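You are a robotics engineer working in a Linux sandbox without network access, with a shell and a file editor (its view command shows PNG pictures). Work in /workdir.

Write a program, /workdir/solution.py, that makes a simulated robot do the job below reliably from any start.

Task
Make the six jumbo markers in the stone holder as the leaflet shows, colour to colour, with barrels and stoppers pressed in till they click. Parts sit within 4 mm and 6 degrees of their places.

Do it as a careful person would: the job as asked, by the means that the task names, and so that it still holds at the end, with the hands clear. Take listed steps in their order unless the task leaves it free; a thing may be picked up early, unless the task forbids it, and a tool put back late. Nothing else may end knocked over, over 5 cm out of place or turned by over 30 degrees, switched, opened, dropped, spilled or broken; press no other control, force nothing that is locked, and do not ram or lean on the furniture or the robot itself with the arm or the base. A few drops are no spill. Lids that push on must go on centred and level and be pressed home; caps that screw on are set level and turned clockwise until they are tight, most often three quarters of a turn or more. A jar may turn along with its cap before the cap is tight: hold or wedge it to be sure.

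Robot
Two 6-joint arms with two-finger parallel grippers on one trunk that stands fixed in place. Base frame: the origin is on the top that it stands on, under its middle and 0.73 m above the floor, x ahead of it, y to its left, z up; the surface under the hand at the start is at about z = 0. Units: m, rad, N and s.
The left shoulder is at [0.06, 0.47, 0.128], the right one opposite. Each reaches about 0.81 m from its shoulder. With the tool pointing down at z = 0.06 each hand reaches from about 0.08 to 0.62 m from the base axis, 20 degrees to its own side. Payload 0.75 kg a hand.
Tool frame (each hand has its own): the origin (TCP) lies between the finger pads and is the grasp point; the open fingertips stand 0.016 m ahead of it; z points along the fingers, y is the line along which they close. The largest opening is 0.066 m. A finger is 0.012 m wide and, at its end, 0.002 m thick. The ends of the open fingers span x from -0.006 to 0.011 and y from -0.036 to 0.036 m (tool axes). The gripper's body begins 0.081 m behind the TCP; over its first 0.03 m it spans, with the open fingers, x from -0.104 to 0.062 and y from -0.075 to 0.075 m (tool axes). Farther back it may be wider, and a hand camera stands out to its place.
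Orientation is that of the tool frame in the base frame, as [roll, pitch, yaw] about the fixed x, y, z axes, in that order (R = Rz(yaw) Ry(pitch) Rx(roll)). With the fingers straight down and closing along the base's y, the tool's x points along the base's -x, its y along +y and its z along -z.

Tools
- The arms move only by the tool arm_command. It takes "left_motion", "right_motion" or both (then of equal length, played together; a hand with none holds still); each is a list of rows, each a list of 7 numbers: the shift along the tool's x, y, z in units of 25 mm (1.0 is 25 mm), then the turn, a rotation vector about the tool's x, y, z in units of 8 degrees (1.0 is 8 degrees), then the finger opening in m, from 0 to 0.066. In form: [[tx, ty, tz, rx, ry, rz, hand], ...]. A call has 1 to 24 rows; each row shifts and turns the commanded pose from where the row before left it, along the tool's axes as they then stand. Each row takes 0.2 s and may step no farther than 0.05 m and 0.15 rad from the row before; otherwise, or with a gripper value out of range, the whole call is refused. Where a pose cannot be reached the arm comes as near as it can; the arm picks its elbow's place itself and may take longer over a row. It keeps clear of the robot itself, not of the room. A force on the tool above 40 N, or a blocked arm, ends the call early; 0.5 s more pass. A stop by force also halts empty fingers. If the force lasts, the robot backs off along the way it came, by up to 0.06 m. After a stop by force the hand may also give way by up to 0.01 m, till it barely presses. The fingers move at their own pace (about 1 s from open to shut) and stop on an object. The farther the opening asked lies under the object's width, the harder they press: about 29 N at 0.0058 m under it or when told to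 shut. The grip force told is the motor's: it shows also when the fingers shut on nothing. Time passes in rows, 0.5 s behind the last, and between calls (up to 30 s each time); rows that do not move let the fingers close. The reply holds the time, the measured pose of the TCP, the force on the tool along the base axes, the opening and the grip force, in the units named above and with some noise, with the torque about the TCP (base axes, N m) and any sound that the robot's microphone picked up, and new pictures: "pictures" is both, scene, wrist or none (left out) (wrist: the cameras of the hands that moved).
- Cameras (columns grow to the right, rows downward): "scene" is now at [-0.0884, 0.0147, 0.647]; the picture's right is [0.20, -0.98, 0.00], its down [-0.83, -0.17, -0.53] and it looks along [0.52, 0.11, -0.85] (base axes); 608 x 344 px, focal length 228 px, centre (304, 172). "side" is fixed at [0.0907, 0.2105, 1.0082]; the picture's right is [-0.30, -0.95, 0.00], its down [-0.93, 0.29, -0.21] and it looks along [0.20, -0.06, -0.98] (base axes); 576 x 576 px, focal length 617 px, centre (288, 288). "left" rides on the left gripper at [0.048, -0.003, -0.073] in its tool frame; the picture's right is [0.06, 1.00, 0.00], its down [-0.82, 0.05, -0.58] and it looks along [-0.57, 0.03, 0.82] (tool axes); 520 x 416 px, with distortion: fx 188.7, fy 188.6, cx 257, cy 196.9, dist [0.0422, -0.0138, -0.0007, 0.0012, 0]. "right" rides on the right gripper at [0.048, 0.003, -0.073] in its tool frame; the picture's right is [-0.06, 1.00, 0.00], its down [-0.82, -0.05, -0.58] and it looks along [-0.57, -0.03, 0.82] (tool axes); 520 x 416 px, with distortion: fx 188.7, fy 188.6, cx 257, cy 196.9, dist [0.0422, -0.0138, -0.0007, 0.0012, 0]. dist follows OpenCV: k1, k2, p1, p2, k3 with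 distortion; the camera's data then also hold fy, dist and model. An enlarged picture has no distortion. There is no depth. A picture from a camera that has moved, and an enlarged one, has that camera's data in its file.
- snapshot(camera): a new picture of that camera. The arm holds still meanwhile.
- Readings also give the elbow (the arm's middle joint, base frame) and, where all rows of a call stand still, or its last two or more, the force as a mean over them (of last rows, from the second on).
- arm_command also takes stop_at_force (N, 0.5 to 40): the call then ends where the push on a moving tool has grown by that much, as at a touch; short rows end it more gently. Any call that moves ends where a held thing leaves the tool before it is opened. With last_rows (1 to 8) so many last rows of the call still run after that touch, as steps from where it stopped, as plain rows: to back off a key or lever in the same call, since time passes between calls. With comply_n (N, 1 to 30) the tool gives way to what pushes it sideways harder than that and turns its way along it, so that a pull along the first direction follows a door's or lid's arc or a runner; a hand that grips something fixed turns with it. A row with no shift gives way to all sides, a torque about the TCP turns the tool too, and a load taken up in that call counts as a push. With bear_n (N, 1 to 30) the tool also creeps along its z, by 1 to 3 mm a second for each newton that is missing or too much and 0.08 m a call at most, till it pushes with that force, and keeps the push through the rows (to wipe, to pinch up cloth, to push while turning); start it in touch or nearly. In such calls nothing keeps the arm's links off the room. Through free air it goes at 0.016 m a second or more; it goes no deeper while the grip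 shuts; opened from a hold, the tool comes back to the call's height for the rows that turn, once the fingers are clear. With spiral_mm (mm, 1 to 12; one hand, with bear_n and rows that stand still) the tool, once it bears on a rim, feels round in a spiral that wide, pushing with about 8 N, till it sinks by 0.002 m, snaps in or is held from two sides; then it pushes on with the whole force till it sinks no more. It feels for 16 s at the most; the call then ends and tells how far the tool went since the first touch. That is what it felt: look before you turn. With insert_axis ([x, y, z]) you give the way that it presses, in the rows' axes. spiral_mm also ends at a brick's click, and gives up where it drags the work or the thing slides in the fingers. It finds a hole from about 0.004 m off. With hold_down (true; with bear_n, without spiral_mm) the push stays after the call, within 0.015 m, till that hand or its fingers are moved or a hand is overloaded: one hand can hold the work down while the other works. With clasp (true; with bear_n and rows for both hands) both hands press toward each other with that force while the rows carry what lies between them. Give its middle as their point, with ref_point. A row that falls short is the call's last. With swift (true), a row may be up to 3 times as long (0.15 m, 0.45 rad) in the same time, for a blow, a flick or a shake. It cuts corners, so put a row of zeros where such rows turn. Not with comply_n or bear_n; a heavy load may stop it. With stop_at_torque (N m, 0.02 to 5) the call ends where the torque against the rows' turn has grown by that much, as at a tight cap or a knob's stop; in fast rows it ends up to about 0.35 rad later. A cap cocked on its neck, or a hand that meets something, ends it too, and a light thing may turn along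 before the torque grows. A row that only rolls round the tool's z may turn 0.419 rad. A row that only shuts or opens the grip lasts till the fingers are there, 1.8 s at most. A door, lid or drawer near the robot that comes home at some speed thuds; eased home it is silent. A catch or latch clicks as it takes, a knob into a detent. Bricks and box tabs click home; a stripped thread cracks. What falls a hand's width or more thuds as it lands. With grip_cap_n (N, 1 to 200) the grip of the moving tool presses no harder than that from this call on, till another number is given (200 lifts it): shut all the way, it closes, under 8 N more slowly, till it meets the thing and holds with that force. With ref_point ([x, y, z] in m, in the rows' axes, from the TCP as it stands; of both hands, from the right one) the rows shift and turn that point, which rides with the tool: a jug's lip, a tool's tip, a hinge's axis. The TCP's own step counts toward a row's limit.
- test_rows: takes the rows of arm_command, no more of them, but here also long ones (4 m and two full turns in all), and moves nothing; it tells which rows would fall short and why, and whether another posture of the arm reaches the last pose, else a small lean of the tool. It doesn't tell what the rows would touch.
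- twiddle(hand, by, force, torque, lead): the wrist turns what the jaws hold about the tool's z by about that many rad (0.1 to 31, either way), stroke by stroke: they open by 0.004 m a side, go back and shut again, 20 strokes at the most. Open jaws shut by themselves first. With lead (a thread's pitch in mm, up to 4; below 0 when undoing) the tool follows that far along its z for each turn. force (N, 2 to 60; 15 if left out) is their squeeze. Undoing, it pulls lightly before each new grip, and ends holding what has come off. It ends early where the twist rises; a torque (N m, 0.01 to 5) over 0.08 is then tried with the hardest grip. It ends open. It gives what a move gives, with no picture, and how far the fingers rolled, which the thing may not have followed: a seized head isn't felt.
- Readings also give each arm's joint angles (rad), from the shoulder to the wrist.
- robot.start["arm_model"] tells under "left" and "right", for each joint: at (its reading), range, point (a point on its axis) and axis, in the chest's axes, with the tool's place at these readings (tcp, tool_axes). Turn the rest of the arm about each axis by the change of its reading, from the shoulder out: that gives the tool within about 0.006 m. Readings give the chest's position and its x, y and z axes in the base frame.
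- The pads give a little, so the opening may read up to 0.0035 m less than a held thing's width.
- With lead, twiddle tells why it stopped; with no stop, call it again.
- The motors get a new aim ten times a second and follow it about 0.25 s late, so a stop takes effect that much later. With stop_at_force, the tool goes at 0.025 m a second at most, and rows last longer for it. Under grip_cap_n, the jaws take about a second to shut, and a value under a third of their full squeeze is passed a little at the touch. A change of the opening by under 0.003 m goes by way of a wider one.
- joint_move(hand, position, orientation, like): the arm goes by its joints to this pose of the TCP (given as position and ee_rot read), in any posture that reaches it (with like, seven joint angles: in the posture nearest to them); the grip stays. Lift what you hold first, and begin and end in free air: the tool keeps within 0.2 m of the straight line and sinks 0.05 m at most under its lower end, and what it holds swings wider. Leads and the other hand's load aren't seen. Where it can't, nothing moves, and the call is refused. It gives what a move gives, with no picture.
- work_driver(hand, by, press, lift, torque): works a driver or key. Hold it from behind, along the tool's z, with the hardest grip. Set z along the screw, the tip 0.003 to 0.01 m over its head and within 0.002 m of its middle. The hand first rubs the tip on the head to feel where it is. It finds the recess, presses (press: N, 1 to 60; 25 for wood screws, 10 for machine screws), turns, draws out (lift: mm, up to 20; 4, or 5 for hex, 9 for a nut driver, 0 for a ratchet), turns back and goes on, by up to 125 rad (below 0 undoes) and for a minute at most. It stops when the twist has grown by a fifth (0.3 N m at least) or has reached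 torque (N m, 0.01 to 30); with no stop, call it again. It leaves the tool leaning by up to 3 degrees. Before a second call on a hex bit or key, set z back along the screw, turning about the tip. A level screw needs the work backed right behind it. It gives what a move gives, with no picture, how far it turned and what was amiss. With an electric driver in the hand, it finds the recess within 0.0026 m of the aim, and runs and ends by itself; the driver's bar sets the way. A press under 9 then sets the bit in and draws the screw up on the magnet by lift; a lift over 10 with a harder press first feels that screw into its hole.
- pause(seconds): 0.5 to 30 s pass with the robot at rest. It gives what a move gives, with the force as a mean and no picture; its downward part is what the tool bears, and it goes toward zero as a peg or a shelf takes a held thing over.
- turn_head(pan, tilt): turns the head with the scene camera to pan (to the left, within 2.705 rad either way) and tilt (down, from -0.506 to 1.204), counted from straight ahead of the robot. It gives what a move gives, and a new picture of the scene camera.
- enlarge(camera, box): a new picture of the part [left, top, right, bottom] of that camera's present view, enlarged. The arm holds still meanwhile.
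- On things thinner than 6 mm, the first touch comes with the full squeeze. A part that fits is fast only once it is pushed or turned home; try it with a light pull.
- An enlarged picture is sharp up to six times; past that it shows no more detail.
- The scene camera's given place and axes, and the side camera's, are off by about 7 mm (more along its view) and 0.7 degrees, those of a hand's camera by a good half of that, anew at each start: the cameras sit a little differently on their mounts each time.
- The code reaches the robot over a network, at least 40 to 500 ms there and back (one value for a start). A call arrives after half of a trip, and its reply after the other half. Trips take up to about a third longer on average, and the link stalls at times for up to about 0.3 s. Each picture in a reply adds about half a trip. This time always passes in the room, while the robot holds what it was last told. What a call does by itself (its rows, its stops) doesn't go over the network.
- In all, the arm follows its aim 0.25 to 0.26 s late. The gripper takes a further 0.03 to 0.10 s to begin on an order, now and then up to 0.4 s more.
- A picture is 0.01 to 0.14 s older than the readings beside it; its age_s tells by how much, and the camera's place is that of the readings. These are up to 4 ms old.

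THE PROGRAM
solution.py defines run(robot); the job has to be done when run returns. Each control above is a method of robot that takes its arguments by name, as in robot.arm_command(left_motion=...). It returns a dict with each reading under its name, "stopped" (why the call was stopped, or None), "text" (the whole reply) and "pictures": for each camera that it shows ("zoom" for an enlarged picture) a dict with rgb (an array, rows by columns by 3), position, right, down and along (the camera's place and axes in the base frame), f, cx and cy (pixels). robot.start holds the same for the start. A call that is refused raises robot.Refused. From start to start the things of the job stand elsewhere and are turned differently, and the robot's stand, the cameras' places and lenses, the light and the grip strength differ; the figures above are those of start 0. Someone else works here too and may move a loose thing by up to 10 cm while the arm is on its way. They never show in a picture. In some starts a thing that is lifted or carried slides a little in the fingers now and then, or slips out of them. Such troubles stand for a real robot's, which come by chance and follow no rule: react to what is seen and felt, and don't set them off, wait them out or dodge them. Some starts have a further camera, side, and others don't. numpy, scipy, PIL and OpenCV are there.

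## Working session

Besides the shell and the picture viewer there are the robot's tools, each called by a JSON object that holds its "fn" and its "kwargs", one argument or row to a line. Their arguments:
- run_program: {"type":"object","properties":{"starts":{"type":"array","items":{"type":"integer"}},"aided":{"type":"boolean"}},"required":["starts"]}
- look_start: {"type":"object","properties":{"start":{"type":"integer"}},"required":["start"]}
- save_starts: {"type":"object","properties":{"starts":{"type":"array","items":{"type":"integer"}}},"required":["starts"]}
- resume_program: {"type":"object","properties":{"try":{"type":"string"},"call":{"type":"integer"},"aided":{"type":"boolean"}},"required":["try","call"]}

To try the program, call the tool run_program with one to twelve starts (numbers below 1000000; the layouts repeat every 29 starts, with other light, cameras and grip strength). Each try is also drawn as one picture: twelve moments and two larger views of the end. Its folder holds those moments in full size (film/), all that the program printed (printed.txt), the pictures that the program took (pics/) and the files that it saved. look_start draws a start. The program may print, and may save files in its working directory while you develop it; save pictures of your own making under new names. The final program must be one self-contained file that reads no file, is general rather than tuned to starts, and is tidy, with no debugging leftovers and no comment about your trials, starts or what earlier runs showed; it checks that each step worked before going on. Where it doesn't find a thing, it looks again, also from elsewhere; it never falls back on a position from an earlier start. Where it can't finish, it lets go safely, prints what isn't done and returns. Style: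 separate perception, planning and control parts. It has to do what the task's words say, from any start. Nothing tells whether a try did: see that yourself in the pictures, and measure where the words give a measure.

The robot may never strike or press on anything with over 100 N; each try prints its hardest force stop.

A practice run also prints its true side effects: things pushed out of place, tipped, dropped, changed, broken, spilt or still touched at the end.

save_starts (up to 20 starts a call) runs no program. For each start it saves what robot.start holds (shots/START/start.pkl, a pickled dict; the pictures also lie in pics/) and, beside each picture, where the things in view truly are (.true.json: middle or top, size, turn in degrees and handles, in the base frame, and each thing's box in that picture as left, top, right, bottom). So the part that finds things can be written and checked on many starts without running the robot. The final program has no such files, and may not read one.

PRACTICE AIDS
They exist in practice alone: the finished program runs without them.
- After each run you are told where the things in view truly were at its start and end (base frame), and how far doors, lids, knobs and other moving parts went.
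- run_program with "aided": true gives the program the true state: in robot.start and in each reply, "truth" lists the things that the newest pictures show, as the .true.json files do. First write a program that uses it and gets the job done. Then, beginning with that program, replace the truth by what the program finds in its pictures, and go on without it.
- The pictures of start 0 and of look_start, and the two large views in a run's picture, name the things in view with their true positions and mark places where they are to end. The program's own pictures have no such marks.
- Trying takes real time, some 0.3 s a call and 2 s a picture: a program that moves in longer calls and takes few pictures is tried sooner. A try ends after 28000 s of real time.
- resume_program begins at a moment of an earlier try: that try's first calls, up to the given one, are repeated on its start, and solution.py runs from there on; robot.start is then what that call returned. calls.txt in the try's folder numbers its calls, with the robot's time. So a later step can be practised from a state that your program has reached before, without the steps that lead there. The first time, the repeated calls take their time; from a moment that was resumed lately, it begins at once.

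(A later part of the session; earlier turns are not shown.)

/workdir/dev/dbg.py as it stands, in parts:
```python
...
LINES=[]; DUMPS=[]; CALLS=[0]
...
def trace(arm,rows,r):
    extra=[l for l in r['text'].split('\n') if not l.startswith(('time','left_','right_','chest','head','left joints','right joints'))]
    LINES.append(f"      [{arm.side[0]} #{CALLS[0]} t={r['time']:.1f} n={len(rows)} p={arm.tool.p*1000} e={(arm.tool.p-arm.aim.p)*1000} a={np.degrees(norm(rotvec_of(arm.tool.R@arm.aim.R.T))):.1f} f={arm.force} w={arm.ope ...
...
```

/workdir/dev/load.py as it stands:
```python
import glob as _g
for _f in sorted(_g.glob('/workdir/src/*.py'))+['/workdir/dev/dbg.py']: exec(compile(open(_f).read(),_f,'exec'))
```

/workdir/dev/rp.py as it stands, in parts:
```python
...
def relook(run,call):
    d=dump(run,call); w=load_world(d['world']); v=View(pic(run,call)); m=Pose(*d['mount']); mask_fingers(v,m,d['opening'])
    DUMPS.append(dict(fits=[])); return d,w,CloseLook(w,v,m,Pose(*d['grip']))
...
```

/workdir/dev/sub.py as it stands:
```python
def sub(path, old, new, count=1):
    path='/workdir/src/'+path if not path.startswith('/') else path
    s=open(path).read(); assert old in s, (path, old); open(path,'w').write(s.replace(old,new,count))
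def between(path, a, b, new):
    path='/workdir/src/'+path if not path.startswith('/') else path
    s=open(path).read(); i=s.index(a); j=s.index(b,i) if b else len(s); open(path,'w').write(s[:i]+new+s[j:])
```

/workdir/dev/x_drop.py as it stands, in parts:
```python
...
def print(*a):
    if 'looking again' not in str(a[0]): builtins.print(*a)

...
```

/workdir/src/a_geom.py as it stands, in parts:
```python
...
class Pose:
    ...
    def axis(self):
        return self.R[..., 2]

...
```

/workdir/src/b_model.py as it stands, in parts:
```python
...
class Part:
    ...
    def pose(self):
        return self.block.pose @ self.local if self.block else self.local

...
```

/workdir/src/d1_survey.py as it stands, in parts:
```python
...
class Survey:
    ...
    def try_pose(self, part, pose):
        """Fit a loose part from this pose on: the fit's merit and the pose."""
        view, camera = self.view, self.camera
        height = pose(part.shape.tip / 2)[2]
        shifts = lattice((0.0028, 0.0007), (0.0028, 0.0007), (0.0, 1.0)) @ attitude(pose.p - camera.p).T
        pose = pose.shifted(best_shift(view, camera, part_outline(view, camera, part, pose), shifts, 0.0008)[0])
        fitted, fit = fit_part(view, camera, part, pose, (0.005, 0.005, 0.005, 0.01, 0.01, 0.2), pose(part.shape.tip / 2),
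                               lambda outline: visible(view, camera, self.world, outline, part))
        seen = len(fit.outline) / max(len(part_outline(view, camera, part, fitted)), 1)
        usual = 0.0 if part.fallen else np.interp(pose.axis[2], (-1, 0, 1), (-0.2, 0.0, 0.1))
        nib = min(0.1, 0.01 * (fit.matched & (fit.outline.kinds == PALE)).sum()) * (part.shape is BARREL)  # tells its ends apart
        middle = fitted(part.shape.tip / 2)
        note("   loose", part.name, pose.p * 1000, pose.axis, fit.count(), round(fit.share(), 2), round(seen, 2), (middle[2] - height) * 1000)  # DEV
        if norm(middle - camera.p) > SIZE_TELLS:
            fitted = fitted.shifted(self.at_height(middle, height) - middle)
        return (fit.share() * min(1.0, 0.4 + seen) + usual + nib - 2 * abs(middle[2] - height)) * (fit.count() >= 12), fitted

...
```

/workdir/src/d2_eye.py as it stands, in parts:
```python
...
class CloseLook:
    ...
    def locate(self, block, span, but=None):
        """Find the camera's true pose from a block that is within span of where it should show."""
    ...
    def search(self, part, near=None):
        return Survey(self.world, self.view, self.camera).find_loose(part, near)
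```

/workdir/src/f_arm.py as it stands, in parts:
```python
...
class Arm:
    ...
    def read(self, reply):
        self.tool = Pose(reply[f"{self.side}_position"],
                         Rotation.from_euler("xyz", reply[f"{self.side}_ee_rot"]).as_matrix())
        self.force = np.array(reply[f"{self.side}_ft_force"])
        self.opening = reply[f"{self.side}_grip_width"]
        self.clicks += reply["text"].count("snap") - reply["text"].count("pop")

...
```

```bash
cd /workdir && cat src/f_arm.py src/g_hand.py
```

```text
# ======================================================================================
# Control: one arm
# ======================================================================================

FULLY_OPEN = 0.066
TOUCH = 6.0  # N: a growth of the force that the joints' friction does not explain


def line(a, b, stride):
    """Poses from a (left out) to b, no farther apart than one row may step."""
    rotation = rotvec_of(b.R @ a.R.T)
    count = int(max(1, np.ceil(norm(b.p - a.p) / stride), np.ceil(norm(rotation) / 0.14)))
    return [Pose(a.p + share * (b.p - a.p), turn(share * rotation) @ a.R) for share in np.arange(1, count + 1) / count]


class Arm:
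    """Moves one arm and keeps its readings."""

    def __init__(self, robot, side):
        self.robot, self.side = robot, side
        chest = Pose(robot.start["chest position"], np.transpose(robot.start["chest axes"]))
        self.linkage = Linkage(chest(np.array(robot.start["arm_model"][side]["point"][1])))
        self.clicks = 0       # those that were heard, less those that were heard to come undone
        self.read(robot.start)
        self.aim = self.tool  # where the rows have left the commanded pose
        self.asked_opening = FULLY_OPEN
        self.drag = 3.0       # the upward force that friction shows on the way down

    def read(self, reply):
        self.tool = Pose(reply[f"{self.side}_position"],
                         Rotation.from_euler("xyz", reply[f"{self.side}_ee_rot"]).as_matrix())
        self.force = np.array(reply[f"{self.side}_ft_force"])
        self.opening = reply[f"{self.side}_grip_width"]
        self.clicks += reply["text"].count("snap") - reply["text"].count("pop")

    @property
    def grip(self):
        return self.linkage.grip(self.tool)

    @property
    def push(self):
        """How hard the hand presses down on something."""
        return self.force[2] - self.drag

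    def command(self, *aims, stride=0.045):
        """Lead the commanded pose through these tool poses."""
        rows = []
        for aim in aims:
            for pose in line(self.aim, aim, stride):
                step = self.aim.inverse() @ pose
                rows.append(np.r_[step.p / 0.025, rotvec_of(step.R) / np.radians(8), self.asked_opening].tolist())
                self.aim = pose
        for first in range(0, len(rows), 24):
            reply = self.robot.arm_command(**{f"{self.side}_motion": rows[first:first + 24]})
            self.read(reply)
            trace(self, rows, reply)  # DEV
            if reply["stopped"] or "out of reach" in reply["text"]:
                self.aim = self.tool
                raise Trouble(f"the {self.side} arm stopped: {reply['stopped'] or 'out of reach'}")

    def shift(self, by, stride=0.045):
        self.command(self.aim.shifted(by), stride=stride)

    def set_opening(self, opening):
        if opening != self.asked_opening:
            self.asked_opening = float(min(opening, FULLY_OPEN))
            self.command(self.aim)

    def nudge(self, by, twist, about):
        """Shift the commanded pose, and turn it about this point of the grip's frame."""
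        self.command(self.aim.turned(turn(twist), self.tool(about)).shifted(by))

    def lead(self):
        """The commanded pose, with its height counted from the measured one."""
        return self.aim.shifted(-self.tool.p * UP)

    def relax(self, lead):
        """Gently stop pressing, so that the hand does not jump when the fingers open: go back to the lead before the touch."""
        self.command(lead.shifted(self.tool.p * UP), stride=0.004)

    def follow(self, legs):
        """Go along a route, coming to rest after each leg so that no corner is cut."""
        for leg in legs:
            tools = self.linkage.tool(leg)
            self.command(*(tools[i] for i in range(1, len(tools.p))))

    def lower(self, goal, point, tolerance):
        """Bring the grip down to its goal pose, steering so that this point of its frame comes out right.

        The joints' friction keeps the path straight only while they turn one way, so a miss is
        mended by rising and coming down again.
        """
        for attempt in range(4):
            forces = []
            for _ in range(16):
                miss = goal(point) - self.grip(point)
                sideways, height = miss * LEVEL, -miss[2]
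                if height < 0.0012:
                    break
                twist = rotvec_of(goal.R @ self.grip.R.T)
                gain = 0.5 if norm(sideways) < 0.001 else 0.9
                self.nudge(gain * sideways - np.clip(0.55 * height, 0.002, 0.02) * UP,
                           twist * (height > 0.012 and norm(twist) > 0.012), point)
                if self.push > TOUCH:
                    raise Trouble(f"the {self.side} hand met something on its way down")
                forces.append(self.force[2])
            if len(forces) > 2:
                self.drag = max(np.median(forces[-3:]), 2.0)
            note("  lowered", attempt, miss * 1000)  # DEV
            if norm(sideways) < tolerance * (1 + 0.25 * attempt) or attempt == 3:
                return
            self.shift(0.024 * UP + 0.5 * sideways)

    def touch_down(self, farthest, step, force):
        """Go down in steps till the hand presses with this force, then stop pressing."""
        lead = self.lead()
        for _ in range(round(farthest / step)):
            if self.push > force:
                break
            lead = self.lead() if self.push < 1.0 else lead
            self.shift(-step * UP)
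        self.relax(lead)

    def draw_up(self, height):
        """Rise on a straight line. As the joints' friction changes sides, the hand would swing toward the shoulder."""
        start = self.tool.p
        self.shift(0.003 * unit((start - self.linkage.shoulder) * LEVEL) + 0.014 * UP)
        for _ in range(8):
            if self.tool.p[2] > start[2] + height:
                break
            self.shift(0.7 * (start - self.tool.p) * LEVEL + 0.012 * UP)


# ======================================================================================
# Control: taking and setting parts by sight and feel
# ======================================================================================

NEAR = 0.008          # the gap at the last look
DRAW = 0.033          # the straight rise that frees a part from its hole
HARDEST_PRESS = 22.0  # N
# How far a hand may be from where it is thought to be: at first, after a move across the table, and after a look.
UNSURE, FORETOLD, SEEN = 0.04, 0.016, 0.006


class Replan(Exception):
    """A close look or a touch shows that the plan for this move has to be made anew."""


class Hand:
    """An arm with its camera and the part that it holds."""

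    def __init__(self, arm, eye, planner):
        self.arm, self.eye, self.planner, self.world = arm, eye, planner, planner.world
        self.side = arm.side
        self.held = self.in_hand = None
        self.parked = self.calibrated = False
        self.oriented = False  # whether the last block that it looked for was in its place
        self.doubt = UNSURE

    # ---------------------------------------------------------------- moving about

    def hull(self):
        hull = gripper_hull(max(self.arm.opening, self.arm.asked_opening))
        return np.vstack([hull, part_hull(self.held.shape, self.in_hand)]) if self.held else hull

    def go(self, grip):
        self.parked = False
        self.arm.follow(self.planner.route(self.side, self.arm.grip, grip, self.hull()))

    def go_near(self, grip):
        self.arm.linkage.expect(grip)
        self.doubt = FORETOLD if self.oriented else UNSURE
        self.go(self.planner.vantage(self.side, grip, self.hull()))

    def park(self, ahead=0.335):
        """Wait at the arm's own side, out of the way of the other arm and of the head's view."""
        if not self.parked:
            if not self.holding() and self.arm.asked_opening == 0.0:
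                self.arm.set_opening(self.arm.opening + 0.012)
            self.go_near(Pose((ahead, self.arm.linkage.shoulder[1], 0.25), attitude([np.sin(0.5), 0.0, -np.cos(0.5)])))
            self.parked = True

    def holding(self):
        """Whether the fingers still have the held part between them."""
        if self.held and self.arm.opening < 2 * self.held.shape.radius - 0.006:
            self.held.fall(self.arm.grip.p)
            self.held = None
        return self.held is not None

    def check_hold(self):
        part = self.held
        if not self.holding():
            raise Trouble(f"the {part.name} has left the {self.side} hand")

    # ---------------------------------------------------------------- looking

    def calibrate(self):
        """Find the camera's place by the fingertips, against another background if they do not show well."""
        for ahead in (0.335, 0.27, 0.4):
            if self.calibrated or self.held:
                return
            self.parked &= ahead == 0.335
            self.park(ahead)
            self.arm.set_opening(FULLY_OPEN)
            self.calibrated = self.eye.calibrate(self.arm.grip, self.arm.opening)

    def look(self, block, settled=False, but=None, insist=True):
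        """Take a picture, measure the held part in it, and set the arm's readings right by a block if that shows."""
        look = self.eye.look(self.world, self.arm.grip, self.arm.opening)
        dump_look(self, look, block, self.doubt, settled)  # DEV
        if self.held:
            self.check_hold()
            in_hand = look.measure_held(self.held, self.in_hand, settled)
            if in_hand is None:
                raise Replan
            self.in_hand = in_hand
        if block and look.locate(block, self.doubt, but):
            self.arm.linkage.correct(self.arm.tool, look.grip, look.located)
            self.oriented, self.doubt = True, SEEN
            note("  offset", self.side, self.arm.linkage.offset * 1000, np.degrees(rotvec_of(self.arm.linkage.grip_in_tool.R)))  # DEV
        elif block and look.should_show(block):
            self.oriented = False
            if insist:
                raise Trouble(f"the {block.name} is not where it was")
        return look

    def look_from(self, spot, distance):
        """A look down at a spot with open fingers."""
        self.arm.asked_opening = FULLY_OPEN
        self.go_near(self.planner.pointing_at(self.side, spot, distance, 0.2))
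        return self.look(self.world.block_beside(spot), insist=False)

    def refind(self, part, first=False):
        """Bring a part's pose up to date with a look; a loose one is sought farther if need be."""
        look = self.look(part.block or self.world.block_beside(part.pose.p))
        if part.block:
            pose = look.measure(part, self.doubt)
        else:
            pose = (not first and look.measure(part, self.doubt, least_share=0.8)) or look.search(part, part.pose.p)
        if not pose:
            part.doubt_place()
            raise Trouble(f"the {part.name} is not where it was")
        error = (part.pose(part.shape.tip / 2) - pose(part.shape.tip / 2)) * LEVEL
        if not look.located and norm(error) < self.doubt:  # the part is then the best landmark for what stands beside it
            self.arm.linkage.offset += error
            self.doubt, pose = SEEN, pose.shifted(error)
        part.put(pose, part.block, part.hole)

    # ---------------------------------------------------------------- taking

    def take(self, part, grip):
        """Take a part by this grip pose and draw it out of its hole."""
        arm, shape, planned = self.arm, part.shape, part.pose
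        lift = clearing_lift(shape, planned, grip.inverse() @ planned)

        def goal(gap=-lift):
            pose = part.pose
            if angle_between(pose.axis, planned.axis) > 0.25 or norm(pose.p - planned.p) > 0.025:
                raise Replan
            swing = np.eye(3) if part.upright else turn_onto(planned.axis, pose.axis)
            return grip.turned(swing, planned.p).shifted(pose.p - planned.p + (lift + gap) * UP)

        if not (self.oriented or part.block):
            self.look_from(self.world.block_beside(planned.p, np.inf).pose.p, 0.2)
        arm.asked_opening = working_opening(shape)
        self.go_near(goal(HOVER))
        self.refind(part, first=True)
        self.go(goal(HOVER - 0.006))
        self.refind(part)
        if not part.block:
            (grip, room), planned = self.planner.eased(self.side, part, goal()), part.pose
            if room < least_room(part) - 0.001:
                raise Replan
        arm.lower(goal(NEAR - 0.006), PINCH, 0.003)
        self.refind(part)
        arm.lower(goal(), PINCH, 0.0025)
        arm.set_opening(0.0)
        if abs(arm.opening - 2 * shape.radius + 0.0015) > 0.003:
            arm.set_opening(working_opening(shape))
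            raise Trouble(f"the fingers did not close on the {part.name}")
        found = arm.grip.inverse() @ part.pose
        self.held, self.in_hand = part, Pose(found.p * (1, 0, 1), attitude(unit(found.axis * (1, 0, 1))))
        note("  took", part.name, found.p * 1000, np.degrees(slant_of(found)), found.axis)  # DEV
        by_block = self.world.block_beside(part.pose.p, 0.03)
        part.put(None)
        if by_block:
            arm.draw_up(DRAW)

    # ---------------------------------------------------------------- setting

    def put(self, grip, seat):
        """Set the held part into a seat, with the hand turned about as in this grip pose."""
        arm, part = self.arm, self.held

        def goal(gap):
            pose = self.world.final_seat(part).pose if seat.host else seat.pose
            swing = turn_onto(grip.R @ self.in_hand.axis, pose.axis)
            if norm(rotvec_of(swing)) > 0.2:
                raise Replan
            R = swing @ grip.R
            return Pose(pose.p - R @ self.in_hand.p + (seat.depth + gap) * (pose.axis if seat.depth else UP), R)

        def sight(settled=False):
            look = self.look(seat.block, settled)
            if look.located and seat.host and seat.host.shape is BARREL:
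                seat.host.put(look.measure(seat.host, 0.003) or seat.host.pose, seat.block, seat.hole)

        self.go_near(goal(HOVER).shifted(-0.05 * grip.axis * LEVEL))  # from farther back, more of the block shows
        self.look(seat.block)
        self.go(goal(HOVER))
        sight()
        if not seat.depth:
            arm.lower(goal(0.012), PINCH, 0.004)
            arm.touch_down(0.03, 0.002, 2.5)
            return self.settle_in(seat)
        if self.doubt > SEEN:
            raise Replan
        arm.lower(goal(NEAR), self.in_hand(part.shape.tip), 0.002)
        sight(settled=True)
        arm.lower(goal(0.0015), self.in_hand(part.shape.tip), 0.0008 if part.shape is STOPPER else 0.0015)
        start = goal(0.0) @ self.in_hand
        if self.click_in(start, seat) if part.shape.clicks and seat.host else self.insert(start, seat):
            self.settle_in(seat)
        else:
            arm.draw_up(DRAW)

    def insert(self, start, seat, to_click=False):
        """Lead the held part down from the mouth of its hole, where it has the start pose; whether it arrives.

        The soft joints give way under the push, which each step makes up for.
        """
        arm, shape, clicks = self.arm, self.held.shape, self.arm.clicks
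        pinch, lead, facing = -pinch_of(self.in_hand) * UP, arm.lead(), arm.grip.R
        for _ in range(40):
            self.check_hold()
            pose = arm.grip @ self.in_hand
            depth = (start.p - pose.p) @ start.axis
            note("  depth", round(depth * 1000, 1), "push", round(arm.push, 1), "tip", (pose(shape.tip) - start(shape.tip)) * 1000, "top", (pose.p - start.p) * 1000)  # DEV
            allowed = HARDEST_PRESS if to_click and depth > 0.5 * seat.depth else TOUCH
            if arm.clicks > clicks or arm.push > allowed or depth > seat.depth + (0.008 if to_click else -0.003):
                break
            steered = shape.tip + (pinch - shape.tip) * np.clip(depth / 0.015, 0.0, 1.0)
            sideways = (start(steered - depth * UP) - pose(steered)) * LEVEL
            step, pressing = 0.003 if shape is STOPPER or depth < 0.002 else 0.005, arm.push > 2.5
            lead = lead if pressing else arm.lead()
            arm.nudge((0.9 if pressing else 0.5) * sideways - step * start.axis,
                      0.8 * pressing * rotvec_of(facing @ arm.grip.R.T), PINCH)
        arrived = arm.clicks > clicks or depth > seat.depth - 0.004
        arm.relax(lead)
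        return arrived

    def click_in(self, start, seat):
        """Like insert, but press on for a click, and again if there is none or it comes undone as the hand relaxes."""
        clicks = self.arm.clicks
        for _ in range(3):
            if not self.insert(start, seat, to_click=True):
                return False
            if self.arm.clicks > clicks:
                break
        return True

    def release(self, lift):
        """Open the fingers and rise."""
        shape, self.held = self.held.shape, None
        self.arm.set_opening(working_opening(shape))
        self.arm.shift(lift * UP)

    def settle_in(self, seat):
        """Let go of the held part in its seat, rise and see that it is there."""
        part, shape, host = self.held, self.held.shape, seat.host
        self.check_hold()
        if host and shape is CORE:
            part.fitted = True
        elif host:
            part.put(host.pose.shifted((FITTED_TOP[shape] - FITTED_TOP[host.shape]) * host.pose.axis), seat.block, seat.hole)
        elif seat.block:
            part.stand_in(seat.block, seat.hole, RACKED_TOP[shape])
        else:
            part.put(seat.pose)
        self.release(clearing_lift(shape, seat.pose, self.in_hand) + 0.03)
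        if not host:
            return
        look = self.look(seat.block, but=part)
        topmost = host if shape is CORE else part
        pose = look.measure(topmost, SEEN)
        if not pose or (shape is CORE and not look.shows_bore(host)):
            part.lose(seat.pose.p)
            raise Trouble(f"the {part.name} does not show in its place")
        topmost.put(pose, seat.block, seat.hole)
        note("  SEATED", part.name, topmost.local.p * 1000, topmost.local.axis)  # DEV

    def lay_down(self):
        """Set the held part on the table by feel alone."""
        part = self.held
        spot = min(self.planner.free_spots(part), key=lambda spot: norm(spot - self.arm.linkage.shoulder),
                   default=self.arm.grip.p * LEVEL)
        self.go_near(self.planner.pointing_at(self.side, spot + (part.shape.length + 0.02) * UP, 0.0, 0.6))
        self.arm.touch_down(self.arm.grip.p[2] + 0.01, 0.005, 3.0)
        part.fall(spot)
        self.release(0.06)
```

```bash
cd /workdir && cat src/h_job.py; cat dev/regress.py; cat dev/summ.py; cat dev/dbg.py
```

```text
# ======================================================================================
# Control: the whole job
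# ======================================================================================

STEPS_PER_PART = 24
SEARCHES_PER_PART = 2


class Job:
    """Makes the markers part by part, and looks at the whole table anew after anything untoward."""

    def __init__(self, robot):
        self.robot, self.world = robot, World()
        arms = [Arm(robot, side) for side in ("left", "right")]
        self.planner = Planner(self.world, {arm.side: arm.linkage for arm in arms})
        self.hands = {arm.side: Hand(arm, Eye(robot, arm.side), self.planner) for arm in arms}
        self.surveyed = False             # whether the last survey can still be trusted
        self.clicks = [0] * len(COLOURS)  # for each marker: those that were heard and have not come undone

    def use(self, side):
        for hand in self.hands.values():
            if hand.side != side:
                hand.park()
        return self.hands[side]

    # ---------------------------------------------------------------- finding out

    def survey(self):
        for hand in sorted(self.hands.values(), key=lambda hand: hand.parked):
            hand.park()
            hand.calibrate()
        held = [hand.held for hand in self.hands.values() if hand.holding()]
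        missed = [self.world.holder, *self.world.racks.values()]
        for view in overviews(self.robot):
            dump_survey(self, view)  # DEV
            missed = Survey(self.world, view, view.stated).update(missed, held)
            if not missed:
                break
        if self.world.holder in missed:
            raise Trouble("the holder is not in sight")
        self.surveyed = True

    def look_at(self, spot, distance):
        return self.use(self.planner.nearer_side(spot)).look_from(spot, distance)

    def seek(self, part):
        """Look with the hands' cameras for a part that the head does not see: in its marker, its rack and all over."""
        host, rack_seats = self.world.host(part), self.world.rack_seats(part)
        note("SEEK", part.name, part.last_seen)  # DEV
        look = self.look_at(host.pose.p, part.shape.length / 2 + 0.03)
        if not look.shows_bore(host):
            part.put(*look.search_seats(part, [self.world.final_seat(part)]))
        elif part.shape is CORE:
            part.fitted = look.shows_core(host)
        if rack_seats and not (part.fitted or part.local):
            look = self.look_at(np.mean([seat.pose.p for seat in rack_seats], axis=0), 0.1)
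            part.put(*look.search_seats(part, rack_seats))
        for tried, spot in enumerate(self.planner.search_spots(part)):
            if part.fitted or part.local:
                break
            part.put(self.look_at(spot, 0.18).search(part, None if tried else spot))
        if not (part.fitted or part.local):
            part.vain_searches += 1
            raise Trouble(f"the {part.name} is nowhere in sight")

    def count_clicks(self, part):
        """Count what was heard toward a part's marker. A barrel or stopper in its seat is only fitted with its click."""
        for hand in self.hands.values():
            self.clicks[part.colour] += hand.arm.clicks
            hand.arm.clicks = 0
        if part.shape.clicks and part.block is self.world.holder:
            part.fitted = self.clicks[part.colour] >= part.shape.clicks
            note("CLICKS", part.name, self.clicks, part.fitted)  # DEV

    # ---------------------------------------------------------------- moving parts

    def move(self, part):
        """Take a part and bring it into its marker, or to where the next move can."""
        move = self.planner.plan(part)
        if not move:
            print(f"there is no way to take the {part.name} where it seems to be; looking again")
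            note("NOWAY", part.name, part.pose.p, part.pose.axis)  # DEV
            self.surveyed = not part.block  # a loose part is then sought from close by
            part.doubt_place()
            return
        note("TAKE", part.name, move.side, round(move.cost, 1), part.pose.p, part.pose.axis)  # DEV
        hand = self.use(move.side)
        try:
            hand.take(part, move.grip)
        except Trouble:
            part.failed_moves += (move,)
            raise
        self.carry(hand, move.seat)

    def carry(self, hand, seat):
        """Bring the held part into a seat, or if that fails, set it down somewhere."""
        part, shunned = hand.held, []
        for attempt in range(7):
            move = self.planner.plan_held(hand.side, part, hand.in_hand, [seat], shunned) if seat and attempt < 4 else None
            if not move:
                for seats in self.planner.interim_seats(part):
                    move = move or self.planner.plan_held(hand.side, part, hand.in_hand, seats, shunned)
            if not move:
                break
            note("PUT", part.name, hand.side, round(move.cost, 1), "final" if move.seat.host else move.seat.pose.p)  # DEV
            with suppress(Replan):
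                hand.put(move.grip, move.seat)
            if not hand.held:
                return
            note("REPLAN put")  # DEV
            shunned += [move.grip] * (attempt > 0)
        hand.lay_down()
        self.surveyed = False

    def clear_hands(self):
        """Set down what is still held, and take both hands away from the work."""
        for hand in sorted(self.hands.values(), key=lambda hand: hand.parked):
            for attempt in range(3):
                with suppress(Exception):
                    if hand.holding() and attempt == 0:
                        self.carry(hand, None)
                    if hand.holding():
                        hand.lay_down()
                    hand.park()

    # ---------------------------------------------------------------- the steps in their order

    def advance(self, part):
        """Do the next thing that brings a part nearer to its place."""
        if not self.surveyed:
            self.survey()
        hand = next((hand for hand in self.hands.values() if hand.holding()), None)
        if hand:
            self.carry(hand, self.world.final_seat(part) if hand.held is part else None)
        elif part.local:
            self.move(part)
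        else:
            self.seek(part)

    def fit(self, part):
        part.vain_searches = 0
        for _ in range(STEPS_PER_PART):
            try:
                with suppress(Replan):
                    self.advance(part)
            except Exception as mishap:  # whatever it was, the way on is to look again
                note("TROUBLE", mishap, "" if isinstance(mishap, Trouble) else traceback.format_exc())  # DEV
                print(f"{mishap}; looking again")
                dev_limit()  # DEV
                self.surveyed = False
            self.count_clicks(part)
            if part.fitted or part.vain_searches == SEARCHES_PER_PART:
                return

    def work(self):
        for shape in (BARREL, CORE, STOPPER):
            self.surveyed = False
            for colour in 2 * list(range(len(COLOURS))):  # a part that has failed gets a second turn
                part = self.world.parts[shape, colour]
                if self.world.is_due(part):
                    self.fit(part)

    def report(self):
        missing = [part.name for part in self.world.parts.values() if not part.fitted]
        print("Not fitted: " + ", ".join(missing) if missing else "All six markers are made.")


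def run(robot):
    robot = watched(robot)  # DEV
    job = Job(robot)
    try:
        job.work()
    finally:
        job.clear_hands()
        saveall()  # DEV
        job.report()
# replays surveys and first looks for loose parts; prints where the present code differs from what the run found
exec(open('/workdir/dev/rp.py').read())
import re
n=0
for run in sys.argv[1:]:
    D=dumps(run); tr=open(f'/workdir/runs/{run}/trace.txt').read().split('\n'); sought={}
    for l in tr:
        if l.startswith('  LOOK'): call=int(l.split()[1][1:])
        if l.startswith('SURVEY'): call=None
        m=re.match(r'  found (\w+ [\w ]+?) [\d.-]+ \[',l)
        if m and call: sought[call]=m.group(1)
    for d,nx in zip(D,D[1:]):
        after=load_world(nx['world']); res=[]
        if d['kind']=='survey':
            _,w,v=resurvey(run,d['call']); Survey(w,v,v.stated).update([w.holder,*w.racks.values()],[w.named[h] for h in d['held']])
            res=[(p.name,p.pose if p.local else None) for p in w.parts.values() if not p.fitted]
        elif d['call'] in sought:
            _,w,look=relook(run,d['call']); part=w.named[sought[d['call']]]
            if d['block']: look.locate(w.named[d['block']],d['span'])
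            if part.local: res=[(part.name,look.search(part,part.pose.p))]
        for name,p in res:
            q=after.named[name]; q=q.pose if q.local else None; n+=1
            if (p is None)!=(q is None) or (p and (abs(p.p[2]-q.p[2])>0.003 or norm(p.p-q.p)>0.017 or p.axis@q.axis<0.95)):
                print(run,d['call'],d['kind'],name,'now',p and (p.p*1000,p.axis),'was',q and (q.p*1000,q.axis))
print(n,'checked')
import sys,re,glob
# one line per run and kind of part: snaps, pops, depth at the end, hardest push, seated height; then all odd events
for run in sys.argv[1:]:
    L=open(f'/workdir/runs/{run}/trace.txt').read().split('\n'); rows={}; odd=[]; cur=None; call=0
    for l in L:
        m=re.search(r'#(\d+)',l); call=m.group(1) if m else call
        if l.startswith('PUT'): cur=dict(s='',d=0,p=0,low=0); name=' '.join(l.split()[1:3])
        if cur is not None:
            if 'snap' in l: cur['s']+='s'
            if 'pop' in l: cur['s']+='P'
            if l.startswith('  depth'): cur['d']=float(l.split()[1]); cur['p']=max(cur['p'],float(l.split()[3]))
            if l.startswith('  lowered') and l.split()[1]!='0': cur['low']+=1
            if l.startswith('  SEATED'):
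                z=float(l.replace('[',' ').replace(']',' ').split()[-4]); rows.setdefault(name.split()[1],[]).append(f"{name[:2]}:{cur['s']} d{cur['d']:.0f} f{cur['p']:.0f} z{z:.1f}"+(f" r{cur['low']}" if cur['low'] else '')); cur=None
        if l.startswith(('TROUBLE','REPLAN','SEEK','NOWAY')): odd.append(f'#{call} {l[:70]}')
        if l.startswith('PUT') and 'final' not in l: odd.append(f'#{call} relay {name}')
        m=re.search(r'heard: (.*)',l)
        if m and m.group(1).replace('snap','').replace('pop','').strip(' ,'): odd.append(f'#{call} HEARD {m.group(1)}')
    print(run)
    if '-q' not in run:
        for k,v in rows.items(): print('  ',k[:4],' | '.join(v))
    print('   ','; '.join(odd))
import pickle, traceback
from PIL import Image
np.set_printoptions(precision=2, suppress=True, linewidth=200)
LOG=[]; PICS={}; VERB=[1]
LINES=[]; DUMPS=[]; CALLS=[0]
class watched:
    def __init__(s,robot): s._r=robot
    def __getattr__(s,n):
        a=getattr(s._r,n)
        if n in('start','Refused') or not callable(a): return a
        def f(**kw):
            CALLS[0]+=1; return a(**kw)
        return f
def trace(arm,rows,r):
    extra=[l for l in r['text'].split('\n') if not l.startswith(('time','left_','right_','chest','head','left joints','right joints'))]
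    LINES.append(f"      [{arm.side[0]} #{CALLS[0]} t={r['time']:.1f} n={len(rows)} p={arm.tool.p*1000} e={(arm.tool.p-arm.aim.p)*1000} a={np.degrees(norm(rotvec_of(arm.tool.R@arm.aim.R.T))):.1f} f={arm.force} w={arm.opening*1000:.1f}] {r['stopped'] or ''} {' '.join(extra)}")
def note(*a): LINES.append(' '.join(str(x) for x in a))
def P_(p): return None if p is None else (p.p,p.R)
def dump_world(w):
    return dict(blocks={b.name:P_(b.pose) for b in (w.holder,*w.racks.values())},leaflet=w.leaflet,bare=w.bare_spots,
      parts={p.name:(p.block.name if p.block else None,p.hole,P_(p.local),p.fitted,p.not_at) for p in w.parts.values()})
def load_world(d):
    w=World(); B={b.name:b for b in (w.holder,*w.racks.values())}; Q=lambda x:None if x is None else Pose(*x)
    for n,b in B.items(): b.pose=Q(d['blocks'][n])
    w.leaflet,w.bare_spots=d['leaflet'],d['bare']; w.named=dict(B)
    for p in w.parts.values():
        w.named[p.name]=p
        if p.shape is CAP: continue
        b,p.hole,l,p.fitted,p.not_at=d['parts'][p.name]; p.block=B.get(b); p.local=Q(l)
    return w
def dump_look(h,look,block,span,settled):
    LINES.append(f'  LOOK #{CALLS[0]} {h.side} span {span}')
    DUMPS.append(dict(kind='look',call=CALLS[0],world=dump_world(h.world),grip=P_(look.grip),mount=P_(look.mount),opening=h.arm.opening,held=h.held.name if h.held else None,in_hand=P_(h.in_hand),block=block.name if block else None,span=span,settled=settled,fits=[],side=h.side,offset=h.arm.linkage.offset,git=P_(h.arm.linkage.grip_in_tool),shoulder=h.arm.linkage.shoulder))
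def dump_survey(job,view):
    LINES.append(f'SURVEY #{CALLS[0]}')
    DUMPS.append(dict(kind='survey',call=CALLS[0],world=dump_world(job.world),held=[h.held.name for h in job.hands.values() if h.held],fits=[]))
def shown_fit(name,view,fit,*a):
    note('   ',name,fit.count(),round(fit.share(),2),*[np.round(x,2) for x in a])
    if DUMPS: DUMPS[-1]['fits'].append((CALLS[0],name,view.pixels(fit.camera,fit.outline.points).astype(np.float32),fit.matched))
def keep(name,pic,**kw):
    PICS[name]=dict(pic,**kw); Image.fromarray(pic['rgb']).save(name+'.png')
def saveall(): open('trace.txt','w').write('\n'.join(LINES)+'\n'); pickle.dump(DUMPS,open('dumps.pkl','wb'))
def draw(view,fits,k=2):
    im=cv2.resize(np.clip(view.rgb*255,0,255).astype(np.uint8),None,fx=k,fy=k,interpolation=cv2.INTER_CUBIC)
    for f in fits:
        for u,m in zip(view.pixels(f.camera,f.outline.points),f.matched):
            if np.abs(u).max()<1e4: cv2.circle(im,tuple(((u+0.5)*k).astype(int)),1,(255,255,255) if m else (255,0,255),-1)
    return im
def toolR(head,tilt):
    c,s=np.cos(head),np.sin(head); z=np.array([c*np.sin(tilt),s*np.sin(tilt),-np.cos(tilt)]); y=np.array([-s,c,0]); return np.column_stack([np.cross(y,z),y,z])
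def truth_world(truth):
    w=World(); T={t['name']:t for t in truth}; h=T['stone marker holder']
    w.holder.pose=on_table(*h['centre'][:2],np.radians(h['yaw']))
    for c in range(6): w.parts[CAP,c].stand_in(w.holder,c,FITTED_TOP[CAP])
    for shape,nm,slots in ((BARREL,'marker barrel',{4:3,0:4,2:5,1:0,5:1,3:2}),(CORE,'ink core',{2:6,4:7,0:8,5:9,3:10,1:11})):
        rack=w.racks[shape]; est=[]
        for c,i in slots.items():
            t=T.get(f'{COLOURS[c]} {nm}')
            if t: yaw=np.radians(t['yaw']); est.append(np.array(t['centre'][:2])-turn(UP*yaw)[:2,:2]@rack.holes[i])
            w.parts[shape,c].stand_in(rack,i,RACKED_TOP[shape])
        rack.pose=on_table(*np.mean(est,0),yaw)
    for c in range(6):
        t=T.get(f'{COLOURS[c]} end stopper')
        if t: w.parts[STOPPER,c].local=Pose([*t['centre'][:2],0.021])
    return w
def saved_truth(s):
    import json,glob; T={}
    for f in glob.glob(f'/workdir/shots/{s}/pics/*.true.json'):
        j=json.load(open(f)); j=j['things'] if isinstance(j,dict) else j
        for t in j: T[t['name']]=t
    return list(T.values())
TROUBLES=[0]; MAXT=[16]
class DevLimit(BaseException): pass
def dev_limit():
    TROUBLES[0]+=1
    if TROUBLES[0]>=MAXT[0]: raise DevLimit
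_run=run
def run(robot):
    TROUBLES[0]=0; CALLS[0]=0; LINES.clear(); DUMPS.clear()
    try: _run(robot)
    except DevLimit: print('dev limit')
```

```bash
cd /workdir && export OMP_NUM_THREADS=1 OPENBLAS_NUM_THREADS=1 && python3 - <<'E'
exec(open('dev/sub.py').read())
sub('src/d1_survey.py',"usual = 0.0 if part.fallen else np.interp(pose.axis[2], (-1, 0, 1), (-0.2, 0.0, 0.1))","usual = np.interp(pose.axis[2], (-1, 0, 1), (-0.2, 0.0, 0.1)) * (0.4 if part.fallen else 1.0)")
E
grep -n "usual" src/d1_survey.py; cat dev/rp.py; ls runs | grep 024
```

```text
195:        usual = 0.0 if part.fallen else np.interp(pose.axis[2], (-1, 0, 1), (-0.2, 0.0, 0.1))
201:        return (fit.share() * min(1.0, 0.4 + seen) + usual + nib - 2 * abs(middle[2] - height)) * (fit.count() >= 12), fitted
exec(open('/workdir/dev/load.py').read())
import json,sys,os
def pic(run,call):
    import glob
    calls=[int(l.split()[0]) for l in open(f'/workdir/runs/{run}/calls.txt') if l.strip().endswith('enlarge')]
    files=sorted(glob.glob(f'/workdir/runs/{run}/pics/*_zoom.json'),key=lambda f:int(os.path.basename(f).split('_')[0]))
    f=files[calls.index(call)+len(files)-len(calls)][:-5]; j=json.load(open(f+'.json')); j['rgb']=np.array(Image.open(f+'.png').convert('RGB')); return j
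_D={}
def dumps(run):
    if run not in _D: _D[run]=pickle.load(open(f'/workdir/runs/{run}/dumps.pkl','rb'))
    return _D[run]
def dump(run,call): return next(d for d in dumps(run) if d['call']==call)
def overlay(rgb,fits,k=2):
    im=cv2.resize(rgb,None,fx=k,fy=k,interpolation=cv2.INTER_CUBIC)
    for _,name,px,m in fits:
        if name.startswith('held moved') and not os.environ.get('MOVED'): continue
        for u,ok in zip(px,m):
            if np.abs(u).max()<1e4: cv2.circle(im,tuple(((u+0.5)*k).astype(int)),1,(255,255,255) if ok else (255,0,255),-1)
    return im
def relook(run,call):
    d=dump(run,call); w=load_world(d['world']); v=View(pic(run,call)); m=Pose(*d['mount']); mask_fingers(v,m,d['opening'])
    DUMPS.append(dict(fits=[])); return d,w,CloseLook(w,v,m,Pose(*d['grip']))
def resurvey(run,call):
    d=dump(run,call); t=[pic(run,call-3+i) for i in range(4)]
    v=View(dict(t[0],rgb=np.vstack([np.hstack([t[0]['rgb'],t[1]['rgb']]),np.hstack([t[2]['rgb'],t[3]['rgb']])])))
    return d,load_world(d['world']),v
def sheet(ims,cols,out,scale=1.0):
    h=max(i.shape[0] for i,_ in ims); w=max(i.shape[1] for i,_ in ims); rows=(len(ims)+cols-1)//cols
    S=np.zeros((rows*h,cols*w,3),np.uint8)
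    for n,(i,t) in enumerate(ims):
        i=i.copy(); cv2.putText(i,t,(5,int(18/scale)),0,0.55/scale,(255,255,0),max(1,int(1/scale))); S[n//cols*h:n//cols*h+i.shape[0],n%cols*w:n%cols*w+i.shape[1]]=i
    Image.fromarray(cv2.resize(S,None,fx=scale,fy=scale,interpolation=cv2.INTER_AREA)).save(out)
def world_overlay(v,w,k=1.0):
    cam=v.stated; o=world_outline(v,cam,w,w.blocks()+w.located()); return draw(v,[Fit(cam,o,np.ones(len(o),bool))],k)
017_start1024
024_start1047
024_start1048
024_start1051
024_start1053
024_start1054
024_start1056Traceback (most recent call last):
  File "<stdin>", line 2, in <module>
  File "<string>", line 3, in sub
FileNotFoundError: [Errno 2] No such file or directory: '/workdir/src/src/d1_survey.py'
```

```bash
cd /workdir && export OMP_NUM_THREADS=1 OPENBLAS_NUM_THREADS=1 && cat dev/sub.py && python3 - <<'E'
exec(open('dev/sub.py').read())
sub('d1_survey.py',"usual = 0.0 if part.fallen else np.interp(pose.axis[2], (-1, 0, 1), (-0.2, 0.0, 0.1))","usual = np.interp(pose.axis[2], (-1, 0, 1), (-0.2, 0.0, 0.1)) * (0.4 if part.fallen else 1.0)")
E
grep -n "usual" src/d1_survey.py; grep -n "TROUBLE\|found .* stopper\|^TAKE.*stopper\|^SEEK" runs/024_start1047/trace.txt | cut -c1-170 | tail -50
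```

```text
def sub(path, old, new, count=1):
    path='/workdir/src/'+path if not path.startswith('/') else path
    s=open(path).read(); assert old in s, (path, old); open(path,'w').write(s.replace(old,new,count))
def between(path, a, b, new):
    path='/workdir/src/'+path if not path.startswith('/') else path
    s=open(path).read(); i=s.index(a); j=s.index(b,i) if b else len(s); open(path,'w').write(s[:i]+new+s[j:])
195:        usual = np.interp(pose.axis[2], (-1, 0, 1), (-0.2, 0.0, 0.1)) * (0.4 if part.fallen else 1.0)
201:        return (fit.share() * min(1.0, 0.4 + seen) + usual + nib - 2 * abs(middle[2] - height)) * (fit.count() >= 12), fitted
3447:  found yellow stopper 1.1 [1.1, 0.73, 0.48, 0.44, 0.42, 0.41]
3448:TAKE yellow stopper left 2.2 [0.26 0.21 0.02] [ 0. -0.  1.]
3462:  found yellow stopper 0.62 [0.62, 0.61, 0.61, 0.6, 0.49, 0.47]
3463:TAKE yellow stopper left 8.9 [0.26 0.21 0.01] [-0.21  0.98  0.02]
3477:  found yellow stopper 1.1 [1.1, 0.78, 0.49, 0.45, 0.42, 0.41]
3478:TAKE yellow stopper left 2.2 [0.26 0.21 0.02] [-0. -0.  1.]
3492:  found yellow stopper 0.72 [0.72, 0.7, 0.62, 0.5, 0.47, 0.36]
3493:TAKE yellow stopper left 9.4 [0.26 0.21 0.  ] [-0.16  0.99  0.01]
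3507:  found yellow stopper 1.05 [1.05, 0.7, 0.46, 0.42, 0.4, 0.37]
3508:TAKE yellow stopper left 2.3 [0.26 0.21 0.02] [ 0. -0.  1.]
3522:  found yellow stopper 0.62 [0.62, 0.6, 0.57, 0.53, 0.51, 0.5]
3523:TAKE yellow stopper left 8.5 [0.26 0.21 0.01] [-0.2   0.98  0.02]
3536:  found yellow stopper 1.08 [1.08, 0.66, 0.46, 0.46, 0.46, 0.43]
3537:TAKE yellow stopper left 2.4 [0.26 0.21 0.02] [ 0. -0.  1.]
3550:  found yellow stopper 0.69 [0.69, 0.57, 0.57, 0.55, 0.51, 0.43]
3551:TAKE yellow stopper left 8.1 [0.26 0.21 0.01] [-0.24  0.97  0.01]
3565:  found yellow stopper 1.1 [1.1, 0.72, 0.44, 0.43, 0.41, 0.4]
3566:TAKE yellow stopper left 2.5 [0.26 0.21 0.02] [-0. -0.  1.]
3580:  found yellow stopper 0.65 [0.65, 0.58, 0.57, 0.53, 0.49, 0.48]
3581:TAKE yellow stopper left 9.3 [0.26 0.21 0.  ] [-0.14  0.99  0.01]
3595:  found yellow stopper 1.08 [1.08, 0.76, 0.42, 0.41, 0.4, 0.35]
3596:TAKE yellow stopper left 2.4 [0.26 0.21 0.02] [ 0. -0.  1.]
3609:  found yellow stopper 0.62 [0.62, 0.59, 0.58, 0.55, 0.5, 0.5]
3610:TAKE yellow stopper left 9.2 [0.26 0.21 0.  ] [-0.14  0.99  0.01]
3624:  found yellow stopper 1.1 [1.1, 0.73, 0.43, 0.41, 0.41, 0.4]
3625:TAKE yellow stopper left 2.5 [0.26 0.21 0.02] [-0. -0.  1.]
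3638:  found yellow stopper 0.62 [0.62, 0.6, 0.57, 0.53, 0.52, 0.51]
3651:  found yellow stopper 0.74 [0.74, 0.73, 0.53, 0.48, 0.48, 0.4]
3652:TAKE yellow stopper left 8.1 [0.26 0.22 0.01] [-0.11  0.99  0.02]
3666:  found yellow stopper 1.1 [1.1, 0.7, 0.42, 0.42, 0.39, 0.38]
3667:TAKE yellow stopper left 2.5 [0.26 0.21 0.02] [-0. -0.  1.]
3681:  found yellow stopper 0.65 [0.65, 0.59, 0.54, 0.53, 0.53, 0.53]
3682:TAKE yellow stopper left 9.0 [0.26 0.21 0.  ] [-0.14  0.99  0.01]
3696:  found yellow stopper 1.08 [1.08, 0.74, 0.52, 0.45, 0.37, 0.37]
3697:TAKE yellow stopper left 2.3 [0.26 0.21 0.02] [ 0. -0.  1.]
3709:  found yellow stopper 0.65 [0.65, 0.61, 0.6, 0.55, 0.45, 0.4]
3710:TAKE yellow stopper left 9.1 [0.26 0.21 0.  ] [-0.25  0.97  0.01]
3724:  found yellow stopper 1.1 [1.1, 0.72, 0.52, 0.5, 0.41, 0.4]
3725:TAKE yellow stopper left 2.4 [0.26 0.21 0.02] [-0. -0.  1.]
3739:  found yellow stopper 0.67 [0.67, 0.61, 0.57, 0.53, 0.52, 0.5]
3740:TAKE yellow stopper left 18.6 [ 0.26  0.21 -0.  ] [-0.01 -0.   -1.  ]
3752:  found yellow stopper 0.93 [0.93, 0.71, 0.7, 0.69, 0.67, 0.53]
3777:  found yellow stopper 0.7 [0.7, 0.56, 0.43, 0.31, 0.31, 0.29]
3778:TAKE yellow stopper left 3.3 [0.26 0.21 0.02] [-0.  0.  1.]
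3791:  found yellow stopper 0.69 [0.69, 0.68, 0.57, 0.53, 0.51, 0.5]
3792:TAKE yellow stopper left 9.5 [0.26 0.21 0.  ] [-0.09  1.    0.02]
3806:  found yellow stopper 1.08 [1.08, 0.76, 0.43, 0.41, 0.4, 0.4]
3807:TAKE yellow stopper left 2.2 [0.26 0.21 0.02] [ 0. -0.  1.]
3819:  found yellow stopper 0.57 [0.57, 0.53, 0.49, 0.49, 0.49, 0.48]
3820:TROUBLE the yellow stopper is not where it was 
```

```bash
cd /workdir && export OMP_NUM_THREADS=1 OPENBLAS_NUM_THREADS=1 && cat > /tmp/fl.py <<'E'
exec(open('/workdir/dev/rp.py').read())
import re
for run,name in (('024_start1047','yellow stopper'),('024_start1054','yellow stopper')):
    tr=open(f'/workdir/runs/{run}/trace.txt').read().split('\n'); calls=[]
    for l in tr:
        if l.startswith('  LOOK'): call=int(l.split()[1][1:])
        if l.startswith('SURVEY'): call=None
        if l.startswith('  found '+name) and call: calls.append(call)
    for c in calls[:14]:
        d,w,look=relook(run,c); part=w.named[name]; part.fallen=True
        if d['block']: look.locate(w.named[d['block']],d['span'])
        LINES.clear()
        p=look.search(part,part.pose.p if part.local else None)
        print(run,c,p and (p.p*1000,p.axis),[l for l in LINES if l.startswith('  found')])
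E
python3 /tmp/fl.py
```

```text
024_start1047 954 (array([379.46,   1.77,  21.  ]), array([-0., -0.,  1.])) ['  found yellow stopper 1.03 [1.03, 0.8, 0.7, 0.7, 0.56, 0.49]']
024_start1047 983 (array([260.29, 210.32,   6.52]), array([ 0.  ,  0.01, -1.  ])) ['  found yellow stopper 0.63 [0.63, 0.53, 0.52, 0.46, 0.38, 0.26]']
024_start1047 994 (array([264.3 , 211.18,  10.57]), array([-0.  ,  0.01, -1.  ])) ['  found yellow stopper 0.65 [0.65, 0.59, 0.58, 0.57, 0.56, 0.53]']
024_start1047 1008 (array([258.1 , 208.47,  21.  ]), array([ 0., -0.,  1.])) ['  found yellow stopper 0.64 [0.64, 0.42, 0.31, 0.27, 0.2, 0.06]']
024_start1047 1011 (array([257.59, 208.86,  21.  ]), array([-0.,  0.,  1.])) ['  found yellow stopper 0.89 [0.89, 0.67, 0.67, 0.66, 0.66, 0.61]']
024_start1047 1020 (array([259.8 , 207.06,   1.66]), array([-0.  ,  0.01, -1.  ])) ['  found yellow stopper 0.65 [0.65, 0.6, 0.57, 0.54, 0.45, 0.25]']
024_start1047 1024 (array([258.07, 207.41,  21.  ]), array([0., 0., 1.])) ['  found yellow stopper 0.92 [0.92, 0.77, 0.73, 0.68, 0.64, 0.42]']
024_start1047 1028 (array([257.82, 208.61,  20.17]), array([-0.  ,  0.01,  1.  ])) ['  found yellow stopper 0.83 [0.83, 0.75, 0.66, 0.64, 0.56, 0.47]']
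024_start1047 1031 (array([260.06, 206.22,   0.89]), array([-0.01, -0.01, -1.  ])) ['  found yellow stopper 0.83 [0.83, 0.58, 0.57, 0.54, 0.54, 0.34]']
024_start1047 1037 None ['  found yellow stopper 0.4 [0.4, 0.15, 0.12, -0.11, -0.16, -0.17]']
024_start1047 1040 (array([257.61, 208.78,  21.  ]), array([-0.,  0.,  1.])) ['  found yellow stopper 0.83 [0.83, 0.75, 0.73, 0.65, 0.55, 0.44]']
024_start1047 1043 (array([256.53, 210.55,   8.52]), array([-0.01,  0.  , -1.  ])) ['  found yellow stopper 0.6 [0.6, 0.6, 0.59, 0.58, 0.44, 0.35]']
024_start1047 1056 None ['  found yellow stopper 0.24 [0.24, -0.08, -0.09, -0.19, -0.3, -0.39]']
024_start1047 1059 (array([258.32, 213.46,   7.99]), array([-0.17,  0.99,  0.02])) ['  found yellow stopper 0.66 [0.66, 0.65, 0.65, 0.63, 0.53, 0.0]']
024_start1054 1085 (array([261.25, 102.33,  21.07]), array([-0.  , -0.01,  1.  ])) ['  found yellow stopper 1.01 [1.01, 0.62, 0.56, 0.51, 0.47, 0.39]']
024_start1054 1112 (array([242.65, 174.1 ,  19.4 ]), array([-0.,  0.,  1.])) ['  found yellow stopper 0.88 [0.88, 0.71, 0.68, 0.62, 0.52, 0.46, 0.25, 0.23]']
024_start1054 1120 (array([239.66, 166.11,   1.7 ]), array([-0.  ,  0.01, -1.  ])) ['  found yellow stopper 0.77 [0.77, 0.66, 0.65, 0.53, 0.49, 0.33]']
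024_start1054 1123 (array([242.2 , 173.11,  19.67]), array([-0.,  0.,  1.])) ['  found yellow stopper 0.91 [0.91, 0.77, 0.6, 0.55, 0.51, 0.43, 0.23, 0.22]']
024_start1054 1126 (array([243.07, 174.1 ,  19.64]), array([-0.,  0.,  1.])) ['  found yellow stopper 0.91 [0.91, 0.72, 0.61, 0.51, 0.42, 0.39, 0.24, 0.24]']
024_start1054 1129 (array([238.57, 164.77,   1.94]), array([ 0.,  0., -1.])) ['  found yellow stopper 0.79 [0.79, 0.53, 0.53, 0.46, 0.46, 0.44]']
024_start1054 1132 (array([243.27, 167.89,  19.77]), array([-0.,  0.,  1.])) ['  found yellow stopper 0.9 [0.9, 0.71, 0.68, 0.66, 0.57, 0.5]']
024_start1054 1140 (array([240.61, 166.2 ,  17.9 ]), array([ 0.  , -0.01,  1.  ])) ['  found yellow stopper 0.79 [0.79, 0.65, 0.41, 0.4, 0.37, 0.35]']
024_start1054 1153 (array([239.71, 167.91,  21.  ]), array([-0., -0.,  1.])) ['  found yellow stopper 0.86 [0.86, 0.76, 0.73, 0.61, 0.58, 0.5]']
024_start1054 1161 (array([242.84, 167.52,  18.25]), array([-0., -0.,  1.])) ['  found yellow stopper 0.83 [0.83, 0.4, 0.38, 0.36, 0.33, 0.27]']
024_start1054 1171 (array([242.3 , 174.24,  19.47]), array([-0.,  0.,  1.])) ['  found yellow stopper 0.93 [0.93, 0.77, 0.64, 0.6, 0.6, 0.49, 0.24, 0.24]']
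024_start1054 1179 (array([239.6 , 166.12,   1.99]), array([-0.  ,  0.01, -1.  ])) ['  found yellow stopper 0.76 [0.76, 0.67, 0.67, 0.55, 0.52, 0.35]']
024_start1054 1182 (array([241.72, 172.75,  19.19]), array([0., 0., 1.])) ['  found yellow stopper 0.79 [0.79, 0.73, 0.54, 0.53, 0.52, 0.5, 0.25, 0.23]']
024_start1054 1185 (array([242.58, 173.89,  19.8 ]), array([-0.,  0.,  1.])) ['  found yellow stopper 0.93 [0.93, 0.72, 0.69, 0.55, 0.46, 0.41, 0.25, 0.25]']
```

```bash
cd /workdir && export OMP_NUM_THREADS=1 OPENBLAS_NUM_THREADS=1 && cat dev/see.py && python3 dev/see.py 3 0.55 024_start1054:1112 024_start1054:1120 024_start1054:1129 024_start1047:1011 024_start1047:1020 024_start1047:1031
```

```text
exec(open('/workdir/dev/rp.py').read())
# usage: see.py cols scale run:call ...
ims=[]
for a in sys.argv[3:]:
    run,call=a.split(':'); call=int(call); d=dump(run,call)
    if d['kind']=='look': ims.append((overlay(pic(run,call)['rgb'],[f for f in d['fits'] if f[0]==call]),a))
    else:
        d,w,v=resurvey(run,call); nxt=dumps(run)[dumps(run).index(d)+1:]
        ims.append((world_overlay(v,load_world(nxt[0]['world']) if nxt else w),a))
sheet(ims,int(sys.argv[1]),'/tmp/see.png',float(sys.argv[2]))
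```

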